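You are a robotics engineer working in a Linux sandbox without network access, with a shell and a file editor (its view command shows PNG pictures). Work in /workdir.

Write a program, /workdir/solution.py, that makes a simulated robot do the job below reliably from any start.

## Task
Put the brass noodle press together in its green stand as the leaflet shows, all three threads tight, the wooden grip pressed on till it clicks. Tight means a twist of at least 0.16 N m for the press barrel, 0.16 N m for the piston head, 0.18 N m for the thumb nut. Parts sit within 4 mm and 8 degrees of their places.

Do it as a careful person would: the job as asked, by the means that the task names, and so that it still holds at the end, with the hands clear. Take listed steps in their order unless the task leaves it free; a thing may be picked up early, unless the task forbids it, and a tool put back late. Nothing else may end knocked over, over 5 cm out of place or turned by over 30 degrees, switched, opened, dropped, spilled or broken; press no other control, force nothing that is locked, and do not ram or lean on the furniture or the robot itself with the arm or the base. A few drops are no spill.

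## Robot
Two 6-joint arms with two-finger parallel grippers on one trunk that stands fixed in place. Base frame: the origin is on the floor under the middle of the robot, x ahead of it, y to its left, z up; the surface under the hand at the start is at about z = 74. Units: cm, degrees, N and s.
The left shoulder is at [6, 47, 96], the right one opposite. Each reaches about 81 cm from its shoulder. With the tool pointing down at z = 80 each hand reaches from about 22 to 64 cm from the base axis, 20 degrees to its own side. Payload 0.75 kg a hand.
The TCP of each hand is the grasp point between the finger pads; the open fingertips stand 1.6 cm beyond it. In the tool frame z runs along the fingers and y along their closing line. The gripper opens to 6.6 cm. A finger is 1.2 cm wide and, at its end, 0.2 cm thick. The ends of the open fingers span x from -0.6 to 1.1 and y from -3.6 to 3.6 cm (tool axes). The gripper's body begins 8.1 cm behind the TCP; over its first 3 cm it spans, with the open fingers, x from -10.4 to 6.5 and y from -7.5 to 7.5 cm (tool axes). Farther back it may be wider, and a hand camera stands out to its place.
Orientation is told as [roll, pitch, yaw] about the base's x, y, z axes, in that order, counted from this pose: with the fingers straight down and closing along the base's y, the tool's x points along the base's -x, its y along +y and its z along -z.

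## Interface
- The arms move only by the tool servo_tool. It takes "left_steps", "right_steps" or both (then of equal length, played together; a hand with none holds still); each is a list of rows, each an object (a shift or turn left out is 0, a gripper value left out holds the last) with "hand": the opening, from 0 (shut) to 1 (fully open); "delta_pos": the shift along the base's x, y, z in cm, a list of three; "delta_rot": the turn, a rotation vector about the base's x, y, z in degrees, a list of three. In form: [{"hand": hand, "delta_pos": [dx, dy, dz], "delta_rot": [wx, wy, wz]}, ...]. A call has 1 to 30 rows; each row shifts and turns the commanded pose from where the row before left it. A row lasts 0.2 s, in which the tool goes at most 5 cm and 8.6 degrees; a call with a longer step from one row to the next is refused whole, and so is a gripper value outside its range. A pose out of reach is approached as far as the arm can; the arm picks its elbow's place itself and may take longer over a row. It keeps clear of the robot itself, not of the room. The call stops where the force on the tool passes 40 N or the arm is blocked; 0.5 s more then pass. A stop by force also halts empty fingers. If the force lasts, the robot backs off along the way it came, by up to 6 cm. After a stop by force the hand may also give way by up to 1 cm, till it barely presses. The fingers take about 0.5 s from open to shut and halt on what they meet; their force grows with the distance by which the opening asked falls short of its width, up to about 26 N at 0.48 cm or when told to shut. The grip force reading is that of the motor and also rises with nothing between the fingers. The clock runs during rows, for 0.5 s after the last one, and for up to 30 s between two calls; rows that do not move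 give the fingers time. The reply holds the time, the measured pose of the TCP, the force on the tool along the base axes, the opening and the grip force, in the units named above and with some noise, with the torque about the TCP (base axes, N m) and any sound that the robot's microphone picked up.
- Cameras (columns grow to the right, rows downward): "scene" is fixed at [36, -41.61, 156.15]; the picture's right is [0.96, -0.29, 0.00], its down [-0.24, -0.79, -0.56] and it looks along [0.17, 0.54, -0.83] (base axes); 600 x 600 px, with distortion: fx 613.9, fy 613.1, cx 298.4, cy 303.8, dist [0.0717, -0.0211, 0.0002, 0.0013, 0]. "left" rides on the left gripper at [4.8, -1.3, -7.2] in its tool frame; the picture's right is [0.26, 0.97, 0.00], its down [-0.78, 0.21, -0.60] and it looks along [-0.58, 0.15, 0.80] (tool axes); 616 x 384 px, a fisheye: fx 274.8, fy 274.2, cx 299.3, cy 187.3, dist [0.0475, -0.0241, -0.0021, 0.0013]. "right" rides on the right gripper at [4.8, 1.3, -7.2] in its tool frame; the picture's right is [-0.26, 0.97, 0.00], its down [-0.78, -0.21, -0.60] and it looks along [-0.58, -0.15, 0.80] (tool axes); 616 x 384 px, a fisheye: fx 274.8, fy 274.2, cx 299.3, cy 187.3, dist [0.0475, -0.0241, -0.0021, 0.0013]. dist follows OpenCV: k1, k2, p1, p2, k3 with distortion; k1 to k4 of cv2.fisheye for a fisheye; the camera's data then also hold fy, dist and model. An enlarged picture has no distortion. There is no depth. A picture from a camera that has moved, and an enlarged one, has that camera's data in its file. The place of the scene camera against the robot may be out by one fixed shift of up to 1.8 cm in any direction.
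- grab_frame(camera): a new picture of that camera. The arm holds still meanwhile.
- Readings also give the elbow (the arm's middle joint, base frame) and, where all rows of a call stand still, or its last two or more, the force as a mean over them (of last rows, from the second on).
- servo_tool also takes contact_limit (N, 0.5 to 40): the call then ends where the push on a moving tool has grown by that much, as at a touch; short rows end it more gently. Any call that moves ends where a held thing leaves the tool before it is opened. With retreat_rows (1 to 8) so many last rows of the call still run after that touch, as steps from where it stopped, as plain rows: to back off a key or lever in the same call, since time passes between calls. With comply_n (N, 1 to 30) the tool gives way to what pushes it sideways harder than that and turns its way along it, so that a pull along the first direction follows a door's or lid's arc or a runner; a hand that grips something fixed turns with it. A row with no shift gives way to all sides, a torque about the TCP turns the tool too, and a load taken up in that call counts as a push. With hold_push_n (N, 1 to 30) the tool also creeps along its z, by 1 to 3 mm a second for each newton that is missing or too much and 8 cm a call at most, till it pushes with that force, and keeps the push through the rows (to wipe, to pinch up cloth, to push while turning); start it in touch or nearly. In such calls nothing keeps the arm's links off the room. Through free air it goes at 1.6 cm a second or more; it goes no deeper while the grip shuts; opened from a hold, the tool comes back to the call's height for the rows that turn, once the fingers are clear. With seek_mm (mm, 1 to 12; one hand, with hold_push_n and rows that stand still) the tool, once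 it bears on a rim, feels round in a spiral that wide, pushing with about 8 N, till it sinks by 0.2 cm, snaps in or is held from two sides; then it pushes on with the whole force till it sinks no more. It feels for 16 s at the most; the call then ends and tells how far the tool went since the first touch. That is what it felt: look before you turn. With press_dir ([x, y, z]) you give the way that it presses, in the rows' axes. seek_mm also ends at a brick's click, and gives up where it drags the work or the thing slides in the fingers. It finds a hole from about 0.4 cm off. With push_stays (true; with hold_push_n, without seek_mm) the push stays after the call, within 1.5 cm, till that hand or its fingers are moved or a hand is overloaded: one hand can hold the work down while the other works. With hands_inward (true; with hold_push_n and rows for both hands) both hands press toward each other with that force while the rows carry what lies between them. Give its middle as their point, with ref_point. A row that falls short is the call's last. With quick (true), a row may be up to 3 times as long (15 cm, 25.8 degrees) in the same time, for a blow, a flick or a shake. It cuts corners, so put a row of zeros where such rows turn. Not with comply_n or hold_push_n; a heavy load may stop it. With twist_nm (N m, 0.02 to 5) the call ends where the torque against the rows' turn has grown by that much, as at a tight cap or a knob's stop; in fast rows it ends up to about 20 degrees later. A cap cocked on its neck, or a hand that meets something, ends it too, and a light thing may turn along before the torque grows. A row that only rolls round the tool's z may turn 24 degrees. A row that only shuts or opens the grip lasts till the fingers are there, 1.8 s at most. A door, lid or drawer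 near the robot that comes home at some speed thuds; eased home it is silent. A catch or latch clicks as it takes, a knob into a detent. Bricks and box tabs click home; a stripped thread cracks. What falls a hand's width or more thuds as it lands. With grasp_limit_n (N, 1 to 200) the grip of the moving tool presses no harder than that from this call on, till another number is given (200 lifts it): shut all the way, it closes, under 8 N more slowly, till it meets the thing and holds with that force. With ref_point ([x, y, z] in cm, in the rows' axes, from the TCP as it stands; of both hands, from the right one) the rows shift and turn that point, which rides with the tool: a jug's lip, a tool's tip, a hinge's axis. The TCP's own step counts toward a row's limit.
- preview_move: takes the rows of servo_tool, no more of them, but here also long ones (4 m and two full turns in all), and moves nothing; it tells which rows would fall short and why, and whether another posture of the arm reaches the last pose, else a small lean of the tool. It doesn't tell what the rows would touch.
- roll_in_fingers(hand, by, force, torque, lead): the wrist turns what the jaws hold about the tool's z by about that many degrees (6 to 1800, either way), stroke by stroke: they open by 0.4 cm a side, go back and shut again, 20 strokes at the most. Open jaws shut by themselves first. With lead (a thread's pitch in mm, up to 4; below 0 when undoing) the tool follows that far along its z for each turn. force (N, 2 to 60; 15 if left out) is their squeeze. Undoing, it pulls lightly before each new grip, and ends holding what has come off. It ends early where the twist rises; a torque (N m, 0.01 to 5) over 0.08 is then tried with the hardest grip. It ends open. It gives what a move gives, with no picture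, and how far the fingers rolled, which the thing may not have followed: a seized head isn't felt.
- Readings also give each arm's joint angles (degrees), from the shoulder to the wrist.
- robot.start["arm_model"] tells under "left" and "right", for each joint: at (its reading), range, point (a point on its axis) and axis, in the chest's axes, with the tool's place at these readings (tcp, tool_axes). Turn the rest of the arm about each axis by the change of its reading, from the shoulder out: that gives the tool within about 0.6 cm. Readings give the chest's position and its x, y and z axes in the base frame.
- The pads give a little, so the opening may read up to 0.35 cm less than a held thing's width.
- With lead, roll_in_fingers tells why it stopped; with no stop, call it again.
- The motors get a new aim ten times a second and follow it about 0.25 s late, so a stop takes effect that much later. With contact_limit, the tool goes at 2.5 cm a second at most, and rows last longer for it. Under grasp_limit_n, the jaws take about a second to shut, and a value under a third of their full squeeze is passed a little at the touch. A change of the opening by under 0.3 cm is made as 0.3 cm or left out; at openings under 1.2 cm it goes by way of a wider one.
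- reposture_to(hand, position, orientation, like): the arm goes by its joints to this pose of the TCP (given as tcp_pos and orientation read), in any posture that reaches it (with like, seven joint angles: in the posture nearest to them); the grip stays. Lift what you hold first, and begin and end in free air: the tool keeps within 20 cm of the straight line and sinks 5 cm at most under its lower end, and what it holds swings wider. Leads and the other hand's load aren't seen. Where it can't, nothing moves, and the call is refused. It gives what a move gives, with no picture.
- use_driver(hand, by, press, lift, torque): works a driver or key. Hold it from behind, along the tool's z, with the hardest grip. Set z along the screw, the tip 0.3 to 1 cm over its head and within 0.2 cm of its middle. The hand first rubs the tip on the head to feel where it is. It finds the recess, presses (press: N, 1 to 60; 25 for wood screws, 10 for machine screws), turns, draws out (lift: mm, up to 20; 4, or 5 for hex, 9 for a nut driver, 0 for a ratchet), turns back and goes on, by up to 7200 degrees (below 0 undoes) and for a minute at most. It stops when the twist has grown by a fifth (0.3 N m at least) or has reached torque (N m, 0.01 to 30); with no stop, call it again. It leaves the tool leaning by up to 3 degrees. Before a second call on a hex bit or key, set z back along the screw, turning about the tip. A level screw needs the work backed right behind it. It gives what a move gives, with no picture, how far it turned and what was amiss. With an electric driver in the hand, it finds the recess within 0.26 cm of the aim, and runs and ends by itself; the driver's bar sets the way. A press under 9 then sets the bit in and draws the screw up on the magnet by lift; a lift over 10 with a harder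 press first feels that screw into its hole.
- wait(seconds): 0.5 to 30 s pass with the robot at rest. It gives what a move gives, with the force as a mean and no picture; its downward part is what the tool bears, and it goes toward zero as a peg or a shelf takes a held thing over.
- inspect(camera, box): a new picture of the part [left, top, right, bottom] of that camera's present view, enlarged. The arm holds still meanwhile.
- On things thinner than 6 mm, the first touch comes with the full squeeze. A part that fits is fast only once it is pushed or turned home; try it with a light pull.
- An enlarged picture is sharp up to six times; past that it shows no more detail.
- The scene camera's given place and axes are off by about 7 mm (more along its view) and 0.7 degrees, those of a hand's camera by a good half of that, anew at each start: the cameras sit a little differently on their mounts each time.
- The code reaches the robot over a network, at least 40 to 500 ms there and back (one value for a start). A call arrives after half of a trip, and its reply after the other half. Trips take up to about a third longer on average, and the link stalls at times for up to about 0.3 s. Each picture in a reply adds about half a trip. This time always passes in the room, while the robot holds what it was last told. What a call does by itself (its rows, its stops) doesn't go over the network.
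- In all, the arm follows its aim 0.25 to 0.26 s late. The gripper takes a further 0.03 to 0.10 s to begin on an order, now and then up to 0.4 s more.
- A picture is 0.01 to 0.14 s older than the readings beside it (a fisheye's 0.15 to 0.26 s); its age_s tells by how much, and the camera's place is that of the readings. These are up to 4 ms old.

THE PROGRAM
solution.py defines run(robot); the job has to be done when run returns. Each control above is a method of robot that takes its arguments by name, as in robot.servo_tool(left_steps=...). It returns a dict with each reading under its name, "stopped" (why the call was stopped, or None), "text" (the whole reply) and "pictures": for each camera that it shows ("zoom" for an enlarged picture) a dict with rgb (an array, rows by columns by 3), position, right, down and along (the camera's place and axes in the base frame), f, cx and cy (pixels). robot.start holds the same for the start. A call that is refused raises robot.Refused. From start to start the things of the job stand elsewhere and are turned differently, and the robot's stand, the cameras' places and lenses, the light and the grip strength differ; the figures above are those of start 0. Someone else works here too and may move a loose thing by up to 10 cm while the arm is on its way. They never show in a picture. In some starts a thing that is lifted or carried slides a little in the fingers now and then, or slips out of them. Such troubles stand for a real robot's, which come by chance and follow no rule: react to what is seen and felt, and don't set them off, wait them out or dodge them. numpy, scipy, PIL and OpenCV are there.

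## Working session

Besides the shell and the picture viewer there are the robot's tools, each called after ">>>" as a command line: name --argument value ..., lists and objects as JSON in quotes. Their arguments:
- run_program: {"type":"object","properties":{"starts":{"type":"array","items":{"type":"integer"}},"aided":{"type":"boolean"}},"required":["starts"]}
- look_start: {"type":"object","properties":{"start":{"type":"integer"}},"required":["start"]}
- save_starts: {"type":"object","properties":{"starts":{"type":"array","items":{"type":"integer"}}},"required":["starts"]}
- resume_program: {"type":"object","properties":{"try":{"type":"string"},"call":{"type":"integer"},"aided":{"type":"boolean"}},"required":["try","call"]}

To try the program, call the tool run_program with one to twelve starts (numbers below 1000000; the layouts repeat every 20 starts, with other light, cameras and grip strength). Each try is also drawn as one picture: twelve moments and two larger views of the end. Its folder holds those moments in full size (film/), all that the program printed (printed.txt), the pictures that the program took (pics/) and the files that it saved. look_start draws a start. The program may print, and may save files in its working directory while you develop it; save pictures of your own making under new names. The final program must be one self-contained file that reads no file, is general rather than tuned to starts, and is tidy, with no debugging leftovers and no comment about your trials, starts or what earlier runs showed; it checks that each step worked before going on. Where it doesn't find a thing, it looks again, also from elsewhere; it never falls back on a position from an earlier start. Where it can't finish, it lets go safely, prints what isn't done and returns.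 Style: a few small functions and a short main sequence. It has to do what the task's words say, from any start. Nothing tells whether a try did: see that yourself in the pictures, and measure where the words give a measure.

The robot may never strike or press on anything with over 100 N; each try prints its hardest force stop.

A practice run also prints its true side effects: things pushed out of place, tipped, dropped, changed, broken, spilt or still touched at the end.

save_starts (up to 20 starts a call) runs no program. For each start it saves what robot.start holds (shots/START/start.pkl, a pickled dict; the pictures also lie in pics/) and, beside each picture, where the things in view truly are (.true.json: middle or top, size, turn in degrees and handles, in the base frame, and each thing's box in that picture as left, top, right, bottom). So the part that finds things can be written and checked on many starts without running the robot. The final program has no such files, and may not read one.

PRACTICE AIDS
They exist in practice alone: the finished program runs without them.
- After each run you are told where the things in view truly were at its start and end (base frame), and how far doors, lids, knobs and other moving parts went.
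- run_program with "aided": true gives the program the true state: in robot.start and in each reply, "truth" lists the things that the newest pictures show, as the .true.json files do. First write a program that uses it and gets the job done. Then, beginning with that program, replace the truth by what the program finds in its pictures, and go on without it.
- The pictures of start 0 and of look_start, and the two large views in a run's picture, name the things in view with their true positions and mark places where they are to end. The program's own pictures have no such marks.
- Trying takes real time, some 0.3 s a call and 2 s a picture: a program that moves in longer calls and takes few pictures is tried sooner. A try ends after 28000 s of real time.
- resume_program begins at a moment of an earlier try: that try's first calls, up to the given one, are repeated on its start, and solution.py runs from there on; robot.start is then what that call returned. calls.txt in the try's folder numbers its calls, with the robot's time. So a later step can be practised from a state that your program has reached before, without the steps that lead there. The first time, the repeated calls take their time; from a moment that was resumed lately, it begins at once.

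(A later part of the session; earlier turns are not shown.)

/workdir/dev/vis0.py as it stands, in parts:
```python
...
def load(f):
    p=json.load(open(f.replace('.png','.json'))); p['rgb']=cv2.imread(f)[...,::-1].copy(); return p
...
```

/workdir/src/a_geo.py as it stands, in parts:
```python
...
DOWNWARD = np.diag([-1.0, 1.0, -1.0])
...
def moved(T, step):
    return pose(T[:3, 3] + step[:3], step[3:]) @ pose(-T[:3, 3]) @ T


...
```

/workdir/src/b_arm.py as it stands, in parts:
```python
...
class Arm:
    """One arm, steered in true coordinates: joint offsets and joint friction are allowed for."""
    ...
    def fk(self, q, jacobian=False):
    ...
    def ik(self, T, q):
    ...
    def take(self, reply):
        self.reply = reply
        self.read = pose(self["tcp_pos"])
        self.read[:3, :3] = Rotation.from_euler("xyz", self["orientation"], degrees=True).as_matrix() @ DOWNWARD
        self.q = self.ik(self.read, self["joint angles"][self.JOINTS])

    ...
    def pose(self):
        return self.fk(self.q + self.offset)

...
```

```bash
cd /workdir; cat > dev/fr1.py <<'EOF'
import pickle,sys,numpy as np,types
exec(open('src/a_geo.py').read()+open('src/b_arm.py').read())
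np.set_printoptions(precision=2,suppress=True,linewidth=200)
def trace(run,side):
    log=pickle.load(open(f'runs/{run}/log.pkl','rb'))
    a=Arm(types.SimpleNamespace(start=log[0][2]),side); C=None; out=[]
    for i,(n,k,o) in enumerate(log):
        if n=='reposture_to' and k['hand']==side:
            C=pose(k['position']); C[:3,:3]=Rotation.from_euler('xyz',k['orientation'],degrees=True).as_matrix()@DOWNWARD; rows=[]
        elif n=='servo_tool' and side+'_steps' in k and C is not None:
            rows=k[side+'_steps']
            for r in rows: C=moved(C,np.r_[r.get('delta_pos',[0]*3),r.get('delta_rot',[0]*3)])
            if o['stopped']: C=None; continue
        else: continue
        a.take(o); T,J=a.fk(a.q,True); aim=a.ik(C,a.q)
        Jm=J.copy(); Jm[:3]=np.degrees(Jm[:3])/100
        tau=Jm.T@np.r_[a['force'],a['torque']]
        out.append(dict(i=i,n=len(rows),q=a.q.copy(),aim=aim,tau=tau,Jm=Jm,op=a['opening'],T=T))
    return out
if __name__=='__main__':
    D=trace(sys.argv[1],sys.argv[2])
    for d in D[int(sys.argv[3]):int(sys.argv[4])]: print(d['i'],d['n'],d['q'],'lead',d['aim']-d['q'],'tau',d['tau'])
    L=np.array([d['aim']-d['q'] for d in D]); t=np.array([d['tau'] for d in D]); g=np.array([d['Jm'][2] for d in D])
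    res=[]
    for j in range(6):
        A=np.c_[t[:,j],g[:,j],np.ones(len(D))]; x=np.linalg.lstsq(A,L[:,j],rcond=None)[0]; r=L[:,j]-A@x; res.append(r); print(j,x,'lead sd',L[:,j].std().round(3),'res',r.std().round(3))
    print(np.corrcoef(res))
EOF
python3 dev/fr1.py 024_start6 right 48 90
```

```text
54 2 [ 56.14  49.31  39.73 -28.78  60.45  50.87] lead [ 0.15 -0.78 -0.33 -0.31 -0.35  0.22] tau [-1.43 -0.83  0.46 -0.34  0.98 -0.11]
56 12 [ 39.98  49.61  40.43  33.81  59.72 -50.22] lead [-0.18 -0.57 -1.51  0.65  0.45 -0.33] tau [ 2.65  1.49  4.16 -0.17  4.02  0.05]
57 1 [ 39.88  49.83  38.19  34.45  61.39 -50.51] lead [-0.3  -0.7  -1.01  0.46 -0.02 -0.06] tau [ 2.36  2.08  4.48 -0.43  4.22 -0.09]
58 1 [ 39.71  50.3   37.7   34.66  61.48 -50.58] lead [-0.38 -1.03 -0.16  0.53 -0.38 -0.56] tau [ 0.34 -0.91 -0.35  0.16  0.19  0.05]
59 1 [ 39.55  50.32  38.22  35.01  60.94 -51.36] lead [-0.34 -1.41  0.57  0.53 -0.5  -0.48] tau [-0.38 -1.44 -1.98  0.27 -1.5   0.07]
60 2 [ 39.55  50.36  38.17  35.13  61.09 -51.48] lead [-0.34 -1.44  0.62  0.41 -0.64 -0.36] tau [ 0.74 -1.43 -0.2   0.15  0.56 -0.  ]
61 13 [ 55.71  49.58  39.39 -28.95  59.91  50.95] lead [ 0.36 -0.4  -0.36 -0.24  0.2   0.22] tau [-2.93 -0.32  2.41 -0.3   3.   -0.  ]
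62 2 [ 55.86  50.17  39.35 -28.97  60.72  51.05] lead [ 0.21 -1.   -0.32 -0.23 -0.62  0.12] tau [-1.49  1.17  3.42  0.06  3.26 -0.05]
64 12 [ 39.99  49.69  40.68  33.83  59.67 -50.51] lead [-0.28 -0.42 -1.52  0.72  0.33 -0.32] tau [ 2.45  1.63  4.18 -0.2   3.92  0.09]
65 1 [ 39.88  49.89  38.38  34.34  61.12 -50.22] lead [-0.42 -0.59 -1.18  0.65  0.09 -0.08] tau [ 2.92  2.12  4.52 -0.36  4.29 -0.19]
66 1 [ 39.49  50.11  38.09  34.65  61.36 -50.26] lead [-0.22 -0.82 -0.38  0.6  -0.44 -0.55] tau [ 1.63  1.37  3.26 -0.27  3.14  0.  ]
67 1 [ 39.51  50.01  38.61  34.84  60.6  -50.5 ] lead [-0.08 -1.    0.15  0.58 -0.4  -0.67] tau [-0.62 -2.17 -2.38  0.31 -1.54  0.06]
68 1 [ 39.52  50.16  39.85  34.86  59.91 -50.66] lead [ 0.07 -1.8   0.36  0.75 -0.45 -0.91] tau [-1.48 -1.66 -3.46  0.27 -3.11  0.07]
69 1 [ 39.51  49.94  38.46  34.7   61.22 -50.8 ] lead [ 0.31 -2.24 -0.38  0.02 -0.38 -0.08] tau [-0.44  1.7   0.85 -0.32  0.06 -0.05]
70 1 [ 39.57  50.    38.41  34.72  60.59 -50.86] lead [ 0.39 -2.39  0.34  0.11 -0.31 -0.26] tau [-2.08 -0.99 -3.68  0.21 -3.87  0.06]
71 1 [ 39.7   49.54  40.3   34.84  59.66 -51.31] lead [ 0.39 -2.77  0.41  0.3  -0.37 -0.44] tau [-2.82 -0.13 -3.9  -0.03 -4.54  0.06]
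72 1 [ 39.7   49.46  40.47  34.86  59.58 -51.37] lead [ 0.42 -2.61 -0.19  0.14 -0.02 -0.12] tau [-2.04  0.07 -3.28  0.08 -3.91  0.05]
73 1 [ 39.73  49.43  40.27  34.8   59.96 -51.26] lead [ 0.41 -2.41 -0.58  0.04 -0.06  0.08] tau [-0.24  3.21  2.41 -0.62  0.89 -0.07]
74 2 [ 39.69  49.45  40.08  34.77  60.29 -51.33] lead [ 0.46 -2.44 -0.39  0.07 -0.4   0.16] tau [0.76 0.19 0.9  0.14 0.9  0.09]
75 12 [ 56.08  49.06  40.62 -29.22  59.98  51.61] lead [ 0.43 -0.48 -1.75 -0.32  0.32 -0.  ] tau [-2.57 -0.31  3.24 -0.06  3.87 -0.01]
76 2 [ 56.41  49.13  40.29 -29.47  60.23  51.71] lead [ 0.1  -0.55 -1.42 -0.07  0.07 -0.11] tau [-2.41  2.05  4.35  0.25  3.87  0.07]
78 12 [ 39.99  49.31  39.85  34.12  60.01 -50.68] lead [-0.18 -0.12 -2.02  0.37  0.49 -0.24] tau [ 2.9   1.58  4.09 -0.07  3.97  0.07]
79 1 [ 40.    50.31  38.21  34.25  60.92 -50.71] lead [-0.35 -0.91 -0.52  0.34 -0.38 -0.41] tau [ 2.65  1.32  4.06 -0.1   4.12  0.08]
80 1 [ 39.61  50.24  38.36  34.47  60.77 -51.21] lead [-0.26 -1.14 -0.1   0.36 -0.29 -0.36] tau [ 0.52 -1.   -0.47  0.24  0.05  0.07]
81 1 [ 39.58  50.34  38.7   34.68  60.64 -51.55] lead [-0.11 -1.86  0.78  0.28 -0.72 -0.3 ] tau [-1.25 -2.56 -3.53  0.38 -2.7   0.05]
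82 1 [ 39.59  50.21  40.    34.75  60.11 -51.71] lead [-0.   -2.14 -0.04  0.18 -0.31 -0.09] tau [-2.28 -1.27 -4.07  0.18 -4.06  0.06]
83 1 [ 39.58  49.97  39.71  34.23  60.61 -50.6 ] lead [ 0.22 -2.4  -1.17  0.12 -0.07  0.22] tau [-0.01  3.78  2.45 -0.56  0.66 -0.06]
84 1 [ 39.75  49.7   38.23  34.09  61.09 -49.82] lead [ 0.22 -2.4  -0.63  0.49 -0.3  -0.26] tau [-1.57  2.08 -0.69 -0.41 -2.08 -0.03]
85 1 [ 39.86  48.82  40.25  34.51  59.4  -50.46] lead [ 0.15 -1.95 -0.77  0.54  0.17 -0.55] tau [-2.37 -0.2  -3.96  0.1  -4.51  0.08]
86 1 [ 39.84  48.14  42.52  35.09  58.15 -51.69] lead [ 0.12 -1.58 -1.46  0.42  0.42 -0.21] tau [-2.42 -0.41 -4.04  0.13 -4.32  0.07]
87 1 [ 39.89  48.1   42.31  35.04  58.23 -51.58] lead [ 0.01 -0.99 -2.1   0.39  0.61 -0.17] tau [ 1.14  2.59  3.21 -0.37  2.12  0.05]
88 1 [ 39.88  48.18  41.43  35.02  58.54 -51.55] lead [-0.09 -0.6  -1.7   0.48  0.37 -0.32] tau [ 1.56  1.82  3.83 -0.36  3.36  0.01]
89 1 [ 39.9   49.42  39.39  34.9   60.18 -51.41] lead [-0.24 -0.79 -0.85  0.21 -0.08  0.12] tau [ 1.73  0.81  2.43 -0.04  2.5  -0.05]
90 1 [ 39.82  49.38  39.45  34.9   60.15 -51.41] lead [-0.44 -0.88 -0.21  0.55 -0.36 -0.53] tau [ 1.26 -1.22  0.69  0.23  1.65  0.03]
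91 1 [ 39.49  49.39  40.5   35.38  59.44 -52.27] lead [-0.29 -1.04 -0.26  0.44 -0.23 -0.41] tau [-1.12 -2.27 -2.92  0.35 -2.09  0.09]
92 1 [ 39.47  49.39  40.58  35.44  59.41 -52.28] lead [-0.12 -1.2  -0.12  0.32 -0.34 -0.3 ] tau [-1.42 -0.93 -1.95  0.07 -1.77  0.04]
93 1 [ 39.44  49.41  40.96  35.55  59.19 -52.42] lead [ 0.07 -1.34 -0.42  0.12 -0.19  0.02] tau [-1.22 -1.98 -3.33  0.43 -2.67  0.07]
94 1 [ 39.6   49.61  39.15  34.51  60.58 -50.76] lead [ 0.22 -0.51 -1.51 -0.11  0.32  0.47] tau [ 1.9   2.27  4.63 -0.42  4.21 -0.08]
95 1 [ 39.74  50.06  38.43  34.43  60.97 -50.4 ] lead [ 0.23 -1.06 -0.1   0.08 -0.63 -0.11] tau [ 1.1   0.07  2.36 -0.07  2.92 -0.  ]
96 1 [ 39.76  50.21  38.73  34.42  60.41 -50.4 ] lead [ 0.17 -1.45  0.39  0.29 -0.51 -0.52] tau [-1.92 -1.56 -2.55  0.03 -2.2   0.07]
97 2 [ 39.78  50.04  39.33  34.55  60.06 -50.87] lead [ 0.15 -1.28 -0.21  0.16 -0.16 -0.05] tau [-1.18 -2.16 -2.48  0.21 -1.65  0.05]
98 12 [ 55.82  49.33  40.48 -29.22  59.55  51.24] lead [ 0.46 -0.09 -1.6  -0.36  0.59  0.19] tau [-3.23 -0.06  2.87 -0.33  3.35 -0.04]
0 [-0.07  0.   -0.05] lead sd 0.259 res 0.225
1 [  0.06 -77.25 -52.96] lead sd 0.808 res 0.794
2 [-0.18 25.25  9.6 ] lead sd 0.819 res 0.553
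3 [0.16 2.98 0.09] lead sd 0.321 res 0.239
4 [0.06 8.09 0.57] lead sd 0.392 res 0.344
5 [    -2.64 -29909.07      0.85] lead sd 0.378 res 0.296
[[ 1.    0.16 -0.   -0.46  0.01  0.35]
 [ 0.16  1.   -0.32 -0.21  0.28  0.36]
 [-0.   -0.32  1.    0.18 -0.89 -0.45]
 [-0.46 -0.21  0.18  1.   -0.07 -0.76]
 [ 0.01  0.28 -0.89 -0.07  1.    0.36]
 [ 0.35  0.36 -0.45 -0.76  0.36  1.  ]]
```

```bash
cd /workdir; cat > /tmp/a.py <<'EOF'
import pickle,sys,numpy as np,types
exec(open('src/a_geo.py').read()+open('src/b_arm.py').read())
np.set_printoptions(precision=2,suppress=True,linewidth=200)
for run in ['007_start3','008_start3']:
    log=pickle.load(open(f'runs/{run}/log.pkl','rb')); print(run,len(log))
    A={s:Arm(types.SimpleNamespace(start=log[0][2]),s) for s in('left','right')}
    for i,(n,k,o) in list(enumerate(log))[:140]:
        if n=='servo_tool':
            s='left' if 'left_steps' in k else 'right'; a=A[s]; q0=a.q.copy(); a.take(o); r=k[s+'_steps']; print(i,s[0],len(r),np.sum([x.get('delta_pos',[0]*3) for x in r],0),np.sum([x.get('delta_rot',[0]*3) for x in r],0),a.q-q0)
        else: print(i,n)
EOF
python3 /tmp/a.py | head -150
```

```text
007_start3 147
0 start
1 l 8 [ -0.04  19.66 -12.31] [ -1.17  -0.22 -39.79] [-21.31 -26.03  54.64   1.   -29.14 -61.4 ]
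2 r 6 [ -4.68 -14.28  -8.19] [ 1.14 -0.45 39.79] [-11.75 -22.46  41.52   0.99 -19.92 -51.93]
3 l 13 [ 24.1 -26.  -13.5] [-16.57 -18.73  -2.95] [  4.16  59.76 -56.8    0.29 -27.57   0.71]
4 l 1 [-0.  0. -0.] [-0. -0.  0.] [ 0.    0.28 -0.51 -0.01  0.23  0.01]
5 l 1 [-0.16 -0.17  0.12] [-0.48  0.11  0.26] [ 0.05  0.04 -0.03  0.64 -0.52 -0.08]
6 l 1 [-0.16 -0.17  0.12] [-0.48  0.11  0.26] [ 0.17 -0.02  0.02  0.04 -0.01  0.13]
7 l 1 [-0.17 -0.17  0.12] [-0.48  0.11  0.26] [ 0.27  0.01  0.14  0.18 -0.28  0.92]
8 l 1 [-0.17 -0.16  0.12] [-0.47  0.12  0.26] [ 0.04  0.01  0.17  0.5  -0.1   0.02]
9 l 1 [-0.17 -0.16  0.12] [-0.47  0.12  0.26] [ 0.39  0.05  0.25 -0.08 -0.31  0.4 ]
10 l 1 [-0.17 -0.16  0.12] [-0.47  0.12  0.26] [ 0.05 -0.07  0.52  0.48 -0.4   0.31]
11 l 1 [-0.17 -0.16  0.12] [-0.47  0.12  0.26] [-0.03 -0.14  0.57  0.75 -0.77 -0.1 ]
12 l 1 [-0.17 -0.16  0.12] [-0.47  0.13  0.26] [ 0.19 -0.13  0.1   0.19  0.02  0.03]
13 l 1 [ 0.17  0.16 -0.12] [ 0.47 -0.13 -0.26] [ 0.03  0.02 -0.04 -0.5   0.12  0.42]
14 l 1 [ 0.17  0.16 -0.12] [ 0.47 -0.12 -0.26] [-0.   -0.08  0.1  -0.27  0.2  -0.06]
15 l 1 [ 0.17  0.16 -0.12] [ 0.47 -0.12 -0.26] [ 0.01 -0.05  0.09 -0.09 -0.   -0.47]
16 l 1 [ 0.17  0.16 -0.12] [ 0.47 -0.12 -0.26] [-0.01  0.04 -0.46 -0.57  0.65 -0.09]
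17 l 1 [ 0.17  0.16 -0.12] [ 0.47 -0.12 -0.26] [-0.17 -0.02 -0.08 -0.08  0.02 -0.27]
18 l 1 [ 0.17  0.17 -0.12] [ 0.48 -0.11 -0.26] [-0.12  0.01 -0.25 -0.45  0.17 -0.58]
19 l 1 [ 0.16  0.17 -0.12] [ 0.48 -0.11 -0.26] [-0.17  0.08 -0.86 -0.11  0.89 -0.23]
20 l 1 [ 0.16  0.17 -0.12] [ 0.48 -0.11 -0.26] [-0.23  0.12 -0.03 -0.16  0.11 -0.09]
21 l 1 [ 0.16  0.17 -0.12] [ 0.48 -0.11 -0.25] [-0.06  0.2  -0.18 -0.68  0.09 -0.27]
22 l 1 [ 0.16  0.17 -0.12] [ 0.48 -0.1  -0.25] [-0.2   0.34 -0.52 -0.22  0.49 -0.2 ]
23 l 1 [ 0.16  0.17 -0.12] [ 0.48 -0.1  -0.25] [-0.29  0.22 -0.27 -0.11  0.35 -0.91]
24 l 1 [ 0.16  0.17 -0.12] [ 0.48 -0.1  -0.25] [-0.03  0.33 -0.44 -0.27  0.4  -0.11]
25 l 1 [ 0.16  0.18 -0.12] [ 0.48 -0.1  -0.25] [-0.29  0.12 -0.2  -0.19  0.36 -0.78]
26 l 1 [ 0.16  0.18 -0.12] [ 0.48 -0.1  -0.25] [ 0.05  0.24 -0.1  -0.51  0.04  0.23]
27 l 1 [ 0.16  0.18 -0.12] [ 0.48 -0.09 -0.25] [-0.2   0.18 -0.26 -0.59  0.34 -0.32]
28 l 1 [ 0.16  0.18 -0.12] [ 0.48 -0.09 -0.25] [ 0.03  0.24 -0.19 -0.45  0.12  0.07]
29 l 1 [-0.16 -0.18  0.12] [-0.48  0.09  0.25] [-0.02  0.06 -0.41  0.39  0.46 -0.21]
30 l 1 [-0.16 -0.18  0.12] [-0.48  0.09  0.25] [ 0.01  0.06 -0.13  0.49 -0.5   0.14]
31 l 1 [-0.16 -0.18  0.12] [-0.48  0.1   0.25] [ 0.    0.    0.02  0.01 -0.01  0.46]
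32 l 1 [-0.16 -0.18  0.12] [-0.48  0.1   0.25] [ 0.    0.04  0.25  0.6  -0.37  0.03]
33 l 1 [-0.16 -0.17  0.12] [-0.48  0.1   0.25] [ 0.23 -0.02  0.65 -0.04 -0.63  0.33]
34 l 1 [-0.16 -0.17  0.12] [-0.48  0.1   0.25] [-0.01  0.04 -0.04  0.59 -0.09  0.29]
35 l 1 [-0.16 -0.17  0.12] [-0.48  0.1   0.25] [ 0.21 -0.08  0.5   0.18 -0.42  0.06]
36 l 1 [-0.16 -0.17  0.12] [-0.48  0.11  0.25] [ 0.27 -0.18  0.27  0.04 -0.1   0.86]
37 l 1 [-0.16 -0.17  0.12] [-0.48  0.11  0.26] [ 0.05 -0.06  0.13  0.68 -0.48  0.08]
38 l 1 [-0.16 -0.17  0.12] [-0.48  0.11  0.26] [ 0.15 -0.39  0.36  0.15 -0.07  0.11]
39 l 1 [-0.17 -0.17  0.12] [-0.48  0.11  0.26] [ 0.12 -0.2   0.4   0.28 -0.62  0.52]
40 l 1 [-0.17 -0.16  0.12] [-0.47  0.12  0.26] [ 0.18 -0.34  0.6   0.58 -0.68  0.07]
41 l 1 [-0.17 -0.16  0.12] [-0.47  0.12  0.26] [ 0.28 -0.31  0.28 -0.   -0.11  0.89]
42 l 1 [-0.17 -0.16  0.12] [-0.47  0.12  0.26] [ 0.12  0.   -0.13  0.17  0.11  0.07]
43 l 1 [-0.17 -0.16  0.12] [-0.47  0.12  0.26] [ 0.11 -0.43  0.67  0.33 -0.68  0.36]
44 l 1 [-0.17 -0.16  0.12] [-0.47  0.13  0.26] [ 0.16 -0.51  0.76  0.42 -0.7   0.14]
45 l 1 [ 0.17  0.16 -0.12] [ 0.47 -0.13 -0.26] [-0.01  0.01 -0.04  0.01  0.14 -0.01]
46 l 1 [ 0.17  0.16 -0.12] [ 0.47 -0.12 -0.26] [-0.03 -0.01 -0.04  0.17  0.4  -0.77]
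47 l 1 [ 0.17  0.16 -0.12] [ 0.47 -0.12 -0.26] [ 0.01 -0.03 -0.37 -1.02  0.65  0.  ]
48 l 1 [ 0.17  0.16 -0.12] [ 0.47 -0.12 -0.26] [-0.15  0.01 -0.21 -0.14  0.1   0.06]
49 l 1 [ 0.17  0.16 -0.12] [ 0.47 -0.12 -0.26] [-0.15 -0.02 -0.47 -0.29  0.31 -0.27]
50 l 1 [ 0.17  0.17 -0.12] [ 0.48 -0.11 -0.26] [-0.14  0.1  -0.44 -0.26  0.66 -0.09]
51 l 1 [ 0.16  0.17 -0.12] [ 0.48 -0.11 -0.26] [-0.08  0.2  -0.09 -0.51  0.01 -0.41]
52 l 1 [ 0.16  0.17 -0.12] [ 0.48 -0.11 -0.26] [-0.24  0.37 -0.42 -0.09  0.27 -0.24]
53 l 1 [ 0.16  0.17 -0.12] [ 0.48 -0.11 -0.25] [-0.22  0.25 -0.5  -0.3   0.57 -0.7 ]
54 l 1 [ 0.16  0.17 -0.12] [ 0.48 -0.1  -0.25] [-0.07  0.27 -0.33 -0.3   0.36 -0.02]
55 l 1 [ 0.16  0.17 -0.12] [ 0.48 -0.1  -0.25] [-0.14  0.18 -0.3  -0.34  0.22 -0.61]
56 l 1 [ 0.16  0.17 -0.12] [ 0.48 -0.1  -0.25] [-0.15  0.04  0.03 -0.39  0.01 -0.04]
57 l 1 [ 0.16  0.18 -0.12] [ 0.48 -0.1  -0.25] [-0.19  0.33 -0.37 -0.24  0.43 -0.65]
58 l 1 [ 0.16  0.18 -0.12] [ 0.48 -0.1  -0.25] [-0.09  0.18 -0.32 -0.29  0.42 -0.05]
59 l 1 [ 0.16  0.18 -0.12] [ 0.48 -0.09 -0.25] [-0.21  0.33 -0.31 -0.23  0.26 -0.21]
60 l 1 [ 0.16  0.18 -0.12] [ 0.48 -0.09 -0.25] [-0.14  0.24 -0.37 -0.24  0.5  -0.71]
61 l 1 [-0.16 -0.18  0.12] [-0.48  0.09  0.25] [ 0.04  0.04 -0.15 -0.48  0.2   0.66]
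62 l 1 [-0.16 -0.18  0.12] [-0.48  0.09  0.25] [-0.03  0.07 -0.08  0.67 -0.34  0.15]
63 l 1 [-0.16 -0.18  0.12] [-0.48  0.1   0.25] [ 0.03 -0.11  0.35  0.45 -0.52  0.17]
64 l 1 [-0.16 -0.18  0.12] [-0.48  0.1   0.25] [ 0.05  0.1   0.31  0.12 -0.51 -0.04]
65 l 1 [-0.16 -0.17  0.12] [-0.48  0.1   0.25] [ 0.23 -0.01  0.08  0.21  0.05  0.7 ]
66 l 1 [-0.16 -0.17  0.12] [-0.48  0.1   0.25] [ 0.18 -0.03  0.54  0.15 -0.71  0.16]
67 l 1 [-0.16 -0.17  0.12] [-0.48  0.1   0.25] [-0.   -0.05  0.2   0.74 -0.14  0.18]
68 l 1 [-0.16 -0.17  0.12] [-0.48  0.11  0.25] [ 0.17 -0.08  0.3   0.15 -0.23  0.14]
69 l 1 [-0.16 -0.17  0.12] [-0.48  0.11  0.26] [ 0.23 -0.34  0.26  0.31 -0.34  0.71]
70 l 1 [-0.16 -0.17  0.12] [-0.48  0.11  0.26] [ 0.06 -0.31  0.34  0.58 -0.44  0.06]
71 l 1 [-0.17 -0.17  0.12] [-0.48  0.11  0.26] [ 0.11 -0.26  0.17  0.32  0.08 -0.05]
72 l 1 [-0.17 -0.16  0.12] [-0.47  0.12  0.26] [ 0.11 -0.43  0.81  0.29 -0.9   0.48]
73 l 1 [-0.17 -0.16  0.12] [-0.47  0.12  0.26] [ 0.32  0.04 -0.05 -0.05 -0.    0.33]
74 l 13 [-23.27  26.83  15.89] [18.72 18.42  1.21] [ -5.48 -62.54  52.73  -1.54  34.11  -2.32]
75 r 14 [24.1 34.   0.5] [ 34.76 -35.99   7.49] [  9.38  51.84 -58.95   0.16 -41.73   1.2 ]
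76 r 1 [-0. -0. -0.] [ 0. -0. -0.] [ 0.02  0.29 -0.5  -0.1   0.11  0.04]
77 r 1 [-0.2   0.12  0.14] [ 0.55  0.24 -0.12] [ 0.03  0.   -0.05  0.39 -0.66 -0.09]
78 r 1 [-0.2   0.12  0.14] [ 0.55  0.25 -0.12] [ 0.26 -0.02  0.07 -0.12 -0.48  0.65]
79 r 1 [-0.2   0.12  0.14] [ 0.55  0.25 -0.12] [ 0.11  0.06 -0.07  0.31  0.09  0.12]
80 r 1 [-0.2   0.12  0.14] [ 0.55  0.25 -0.12] [ 0.15 -0.1   0.74  0.27 -0.88  0.42]
81 r 1 [-0.2   0.12  0.14] [ 0.55  0.25 -0.12] [ 0.18 -0.01  0.13  0.31 -0.16  0.28]
82 r 1 [-0.2   0.11  0.14] [ 0.54  0.25 -0.12] [ 0.11 -0.04  0.47  0.32 -0.09  0.33]
83 r 1 [-0.2   0.11  0.14] [ 0.54  0.26 -0.12] [ 0.11 -0.1   0.11  0.72 -0.22  0.19]
84 r 1 [-0.2   0.11  0.14] [ 0.54  0.26 -0.13] [ 0.24 -0.18  0.09 -0.16 -0.04  0.35]
85 r 1 [ 0.2  -0.11 -0.14] [-0.54 -0.26  0.13] [ 0.04 -0.04  0.06  0.11 -0.12 -0.16]
86 r 1 [ 0.2  -0.11 -0.14] [-0.54 -0.26  0.12] [-0.01 -0.01  0.03  0.34  0.13 -0.75]
87 r 1 [ 0.2  -0.11 -0.14] [-0.54 -0.25  0.12] [-0.07  0.05 -0.14 -0.04  0.48 -0.68]
88 r 1 [ 0.2  -0.12 -0.14] [-0.55 -0.25  0.12] [-0.09 -0.03  0.01 -0.59  0.08 -0.1 ]
89 r 1 [ 0.2  -0.12 -0.14] [-0.55 -0.25  0.12] [-0.2   0.04 -0.26 -0.02  0.55 -0.47]
90 r 1 [ 0.2  -0.12 -0.14] [-0.55 -0.25  0.12] [-0.08 -0.05 -0.09 -0.38 -0.02 -0.31]
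91 r 1 [ 0.2  -0.12 -0.14] [-0.55 -0.25  0.12] [-0.11  0.03 -0.22 -1.12  0.12  0.22]
92 r 1 [ 0.2  -0.12 -0.14] [-0.55 -0.24  0.12] [-0.36  0.24 -0.51  0.44  0.58 -1.08]
93 r 1 [ 0.2  -0.12 -0.14] [-0.55 -0.24  0.12] [-0.01  0.32 -0.45 -0.72  0.42  0.32]
94 r 1 [ 0.2  -0.13 -0.14] [-0.55 -0.24  0.12] [-0.33  0.3  -0.5   0.07  0.6  -0.53]
95 r 1 [ 0.2  -0.13 -0.14] [-0.55 -0.24  0.12] [-0.08  0.25 -0.5  -0.24  0.44 -0.51]
96 r 1 [ 0.2  -0.13 -0.14] [-0.55 -0.23  0.12] [-0.13  0.31 -0.41 -0.79  0.27 -0.06]
97 r 1 [ 0.2  -0.13 -0.14] [-0.55 -0.23  0.11] [-0.27  0.06  0.09 -0.13 -0.08 -0.48]
98 r 1 [ 0.2  -0.13 -0.14] [-0.55 -0.23  0.11] [-0.01  0.18 -0.18 -0.24  0.38 -0.09]
99 r 1 [ 0.19 -0.14 -0.14] [-0.56 -0.23  0.11] [-0.14  0.53 -0.73 -0.45  0.75 -0.21]
100 r 1 [ 0.19 -0.14 -0.14] [-0.56 -0.22  0.11] [-0.17  0.27 -0.07  0.15 -0.03 -0.6 ]
101 r 1 [-0.19  0.14  0.14] [ 0.56  0.22 -0.11] [ 0.04  0.03 -0.13 -1.08  0.08  0.97]
102 r 1 [-0.19  0.14  0.14] [ 0.56  0.23 -0.11] [-0.05 -0.02 -0.02  1.65 -0.28 -0.84]
103 r 1 [-0.2   0.13  0.14] [ 0.55  0.23 -0.11] [ 0.03 -0.06  0.26 -1.01 -0.78  1.49]
104 r 1 [-0.2   0.13  0.14] [ 0.55  0.23 -0.11] [ 0.09  0.    0.42  0.06 -0.11  0.26]
105 r 1 [-0.2   0.13  0.14] [ 0.55  0.23 -0.12] [-0.01 -0.02  0.17  1.34 -0.3  -0.37]
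106 r 1 [-0.2   0.13  0.14] [ 0.55  0.24 -0.12] [ 0.23  0.01  0.13 -0.08 -0.23  0.56]
107 r 1 [-0.2   0.13  0.14] [ 0.55  0.24 -0.12] [ 0.11 -0.04  0.05  0.06 -0.    0.29]
108 r 1 [-0.2   0.12  0.14] [ 0.55  0.24 -0.12] [ 0.14 -0.3   0.41  0.57 -0.4   0.26]
109 r 1 [-0.2   0.12  0.14] [ 0.55  0.24 -0.12] [ 0.22 -0.1   0.15  0.38 -0.26  0.41]
110 r 1 [-0.2   0.12  0.14] [ 0.55  0.25 -0.12] [ 0.04 -0.22  0.33  0.51 -0.42 -0.05]
111 r 1 [-0.2   0.12  0.14] [ 0.55  0.25 -0.12] [ 0.35 -0.24  0.42 -0.48 -0.61  1.04]
112 r 1 [-0.2   0.12  0.14] [ 0.55  0.25 -0.12] [ 0.08 -0.33  0.38  0.65 -0.4   0.11]
113 r 1 [-0.2   0.12  0.14] [ 0.55  0.25 -0.12] [ 0.19 -0.32  0.2   0.11 -0.12  0.53]
114 r 1 [-0.2   0.11  0.14] [ 0.54  0.25 -0.12] [ 0.25 -0.26  0.35  0.08 -0.12  0.41]
115 r 1 [-0.2   0.11  0.14] [ 0.54  0.26 -0.12] [ 0.1  -0.2   0.17  0.66 -0.25  0.16]
116 r 1 [-0.2   0.11  0.14] [ 0.54  0.26 -0.13] [ 0.12 -0.25  0.29  0.06 -0.08  0.35]
117 r 1 [ 0.2  -0.11 -0.14] [-0.54 -0.26  0.13] [ 0.07 -0.06  0.2   0.73 -0.34 -0.78]
118 r 1 [ 0.2  -0.11 -0.14] [-0.54 -0.26  0.12] [-0.   -0.04  0.06 -0.79  0.16  0.09]
119 r 1 [ 0.2  -0.11 -0.14] [-0.54 -0.25  0.12] [-0.01  0.02 -0.11 -0.2   0.34 -0.31]
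120 r 1 [ 0.2  -0.12 -0.14] [-0.55 -0.25  0.12] [-0.02 -0.04  0.07 -0.41  0.04 -0.42]
121 r 1 [ 0.2  -0.12 -0.14] [-0.55 -0.25  0.12] [-0.25 -0.02 -0.07  0.22  0.24 -0.87]
122 r 1 [ 0.2  -0.12 -0.14] [-0.55 -0.25  0.12] [-0.02  0.09 -0.26 -0.84  0.19  0.3 ]
123 r 1 [ 0.2  -0.12 -0.14] [-0.55 -0.25  0.12] [-0.25  0.01 -0.69  0.17  0.81 -0.82]
124 r 1 [ 0.2  -0.12 -0.14] [-0.55 -0.24  0.12] [-0.12  0.34 -0.41 -0.75  0.37  0.27]
125 r 1 [ 0.2  -0.12 -0.14] [-0.55 -0.24  0.12] [-0.23  0.24 -0.27  0.26  0.34 -0.77]
126 r 1 [ 0.2  -0.13 -0.14] [-0.55 -0.24  0.12] [-0.13  0.15 -0.09 -0.51 -0.06 -0.23]
127 r 1 [ 0.2  -0.13 -0.14] [-0.55 -0.24  0.12] [-0.19  0.35 -0.65 -0.29  0.89 -0.27]
128 r 1 [ 0.2  -0.13 -0.14] [-0.55 -0.23  0.12] [-0.1   0.06 -0.02 -0.11 -0.15 -0.3 ]
129 r 1 [ 0.2  -0.13 -0.14] [-0.55 -0.23  0.11] [-0.24  0.4  -0.5  -0.53  0.56 -0.25]
130 r 1 [ 0.2  -0.13 -0.14] [-0.55 -0.23  0.11] [-0.06  0.2  -0.26 -0.18  0.04 -0.22]
131 r 1 [ 0.19 -0.14 -0.14] [-0.56 -0.23  0.11] [-0.15  0.36 -0.26 -0.49  0.43 -0.52]
132 r 1 [ 0.19 -0.14 -0.14] [-0.56 -0.22  0.11] [-0.24  0.33 -0.5  -0.26  0.53 -0.17]
133 r 1 [-0.19  0.14  0.14] [ 0.56  0.22 -0.11] [-0.07 -0.02 -0.05 -0.04  0.07  0.05]
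134 r 1 [-0.19  0.14  0.14] [ 0.56  0.23 -0.11] [ 0.03  0.01  0.08  0.62 -1.02  0.23]
135 r 1 [-0.2   0.13  0.14] [ 0.55  0.23 -0.11] [ 0.01 -0.04  0.36  0.41 -0.29 -0.09]
136 r 1 [-0.2   0.13  0.14] [ 0.55  0.23 -0.11] [ 0.02 -0.    0.02 -0.02  0.    0.31]
137 r 1 [-0.2   0.13  0.14] [ 0.55  0.23 -0.12] [ 0.16 -0.07  0.26  0.68 -0.15  0.11]
138 r 1 [-0.2   0.13  0.14] [ 0.55  0.24 -0.12] [ 0.18  0.02  0.68 -0.08 -0.79  0.66]
139 r 1 [-0.2   0.13  0.14] [ 0.55  0.24 -0.12] [ 0.14 -0.09  0.17  0.01 -0.17  0.62]
008_start3 214
0 start
1 l 8 [ -0.04  19.66 -12.31] [ -1.17  -0.22 -39.79] [-21.31 -26.03  54.64   1.   -29.14 -61.4 ]
2 r 6 [ -4.68 -14.28  -8.19] [ 1.14 -0.45 39.79] [-11.53 -22.48  41.46   0.67 -20.05 -51.3 ]
3 l 13 [ 24.1 -26.  -13.5] [-16.57 -18.73  -2.95] [  4.22  59.84 -57.06   0.46 -27.2    0.54]
4 l 1 [-0.02  0.02 -0.01] [0.07 0.07 0.  ] [ 0.02  0.17 -0.2  -0.01 -0.07  0.02]
5 l 1 [-0.02  0.02 -0.01] [0.07 0.07 0.  ] [-0.03  0.03 -0.07  0.17 -0.06 -0.15]
6 l 1 [-0.02  0.02 -0.01] [0.07 0.07 0.  ] [ 0.01  0.01 -0.03 -0.01  0.01  0.01]
7 l 1 [-0.02  0.02 -0.01] [0.07 0.07 0.  ] [ 0.01  0.04 -0.27 -0.03  0.73  0.05]
```

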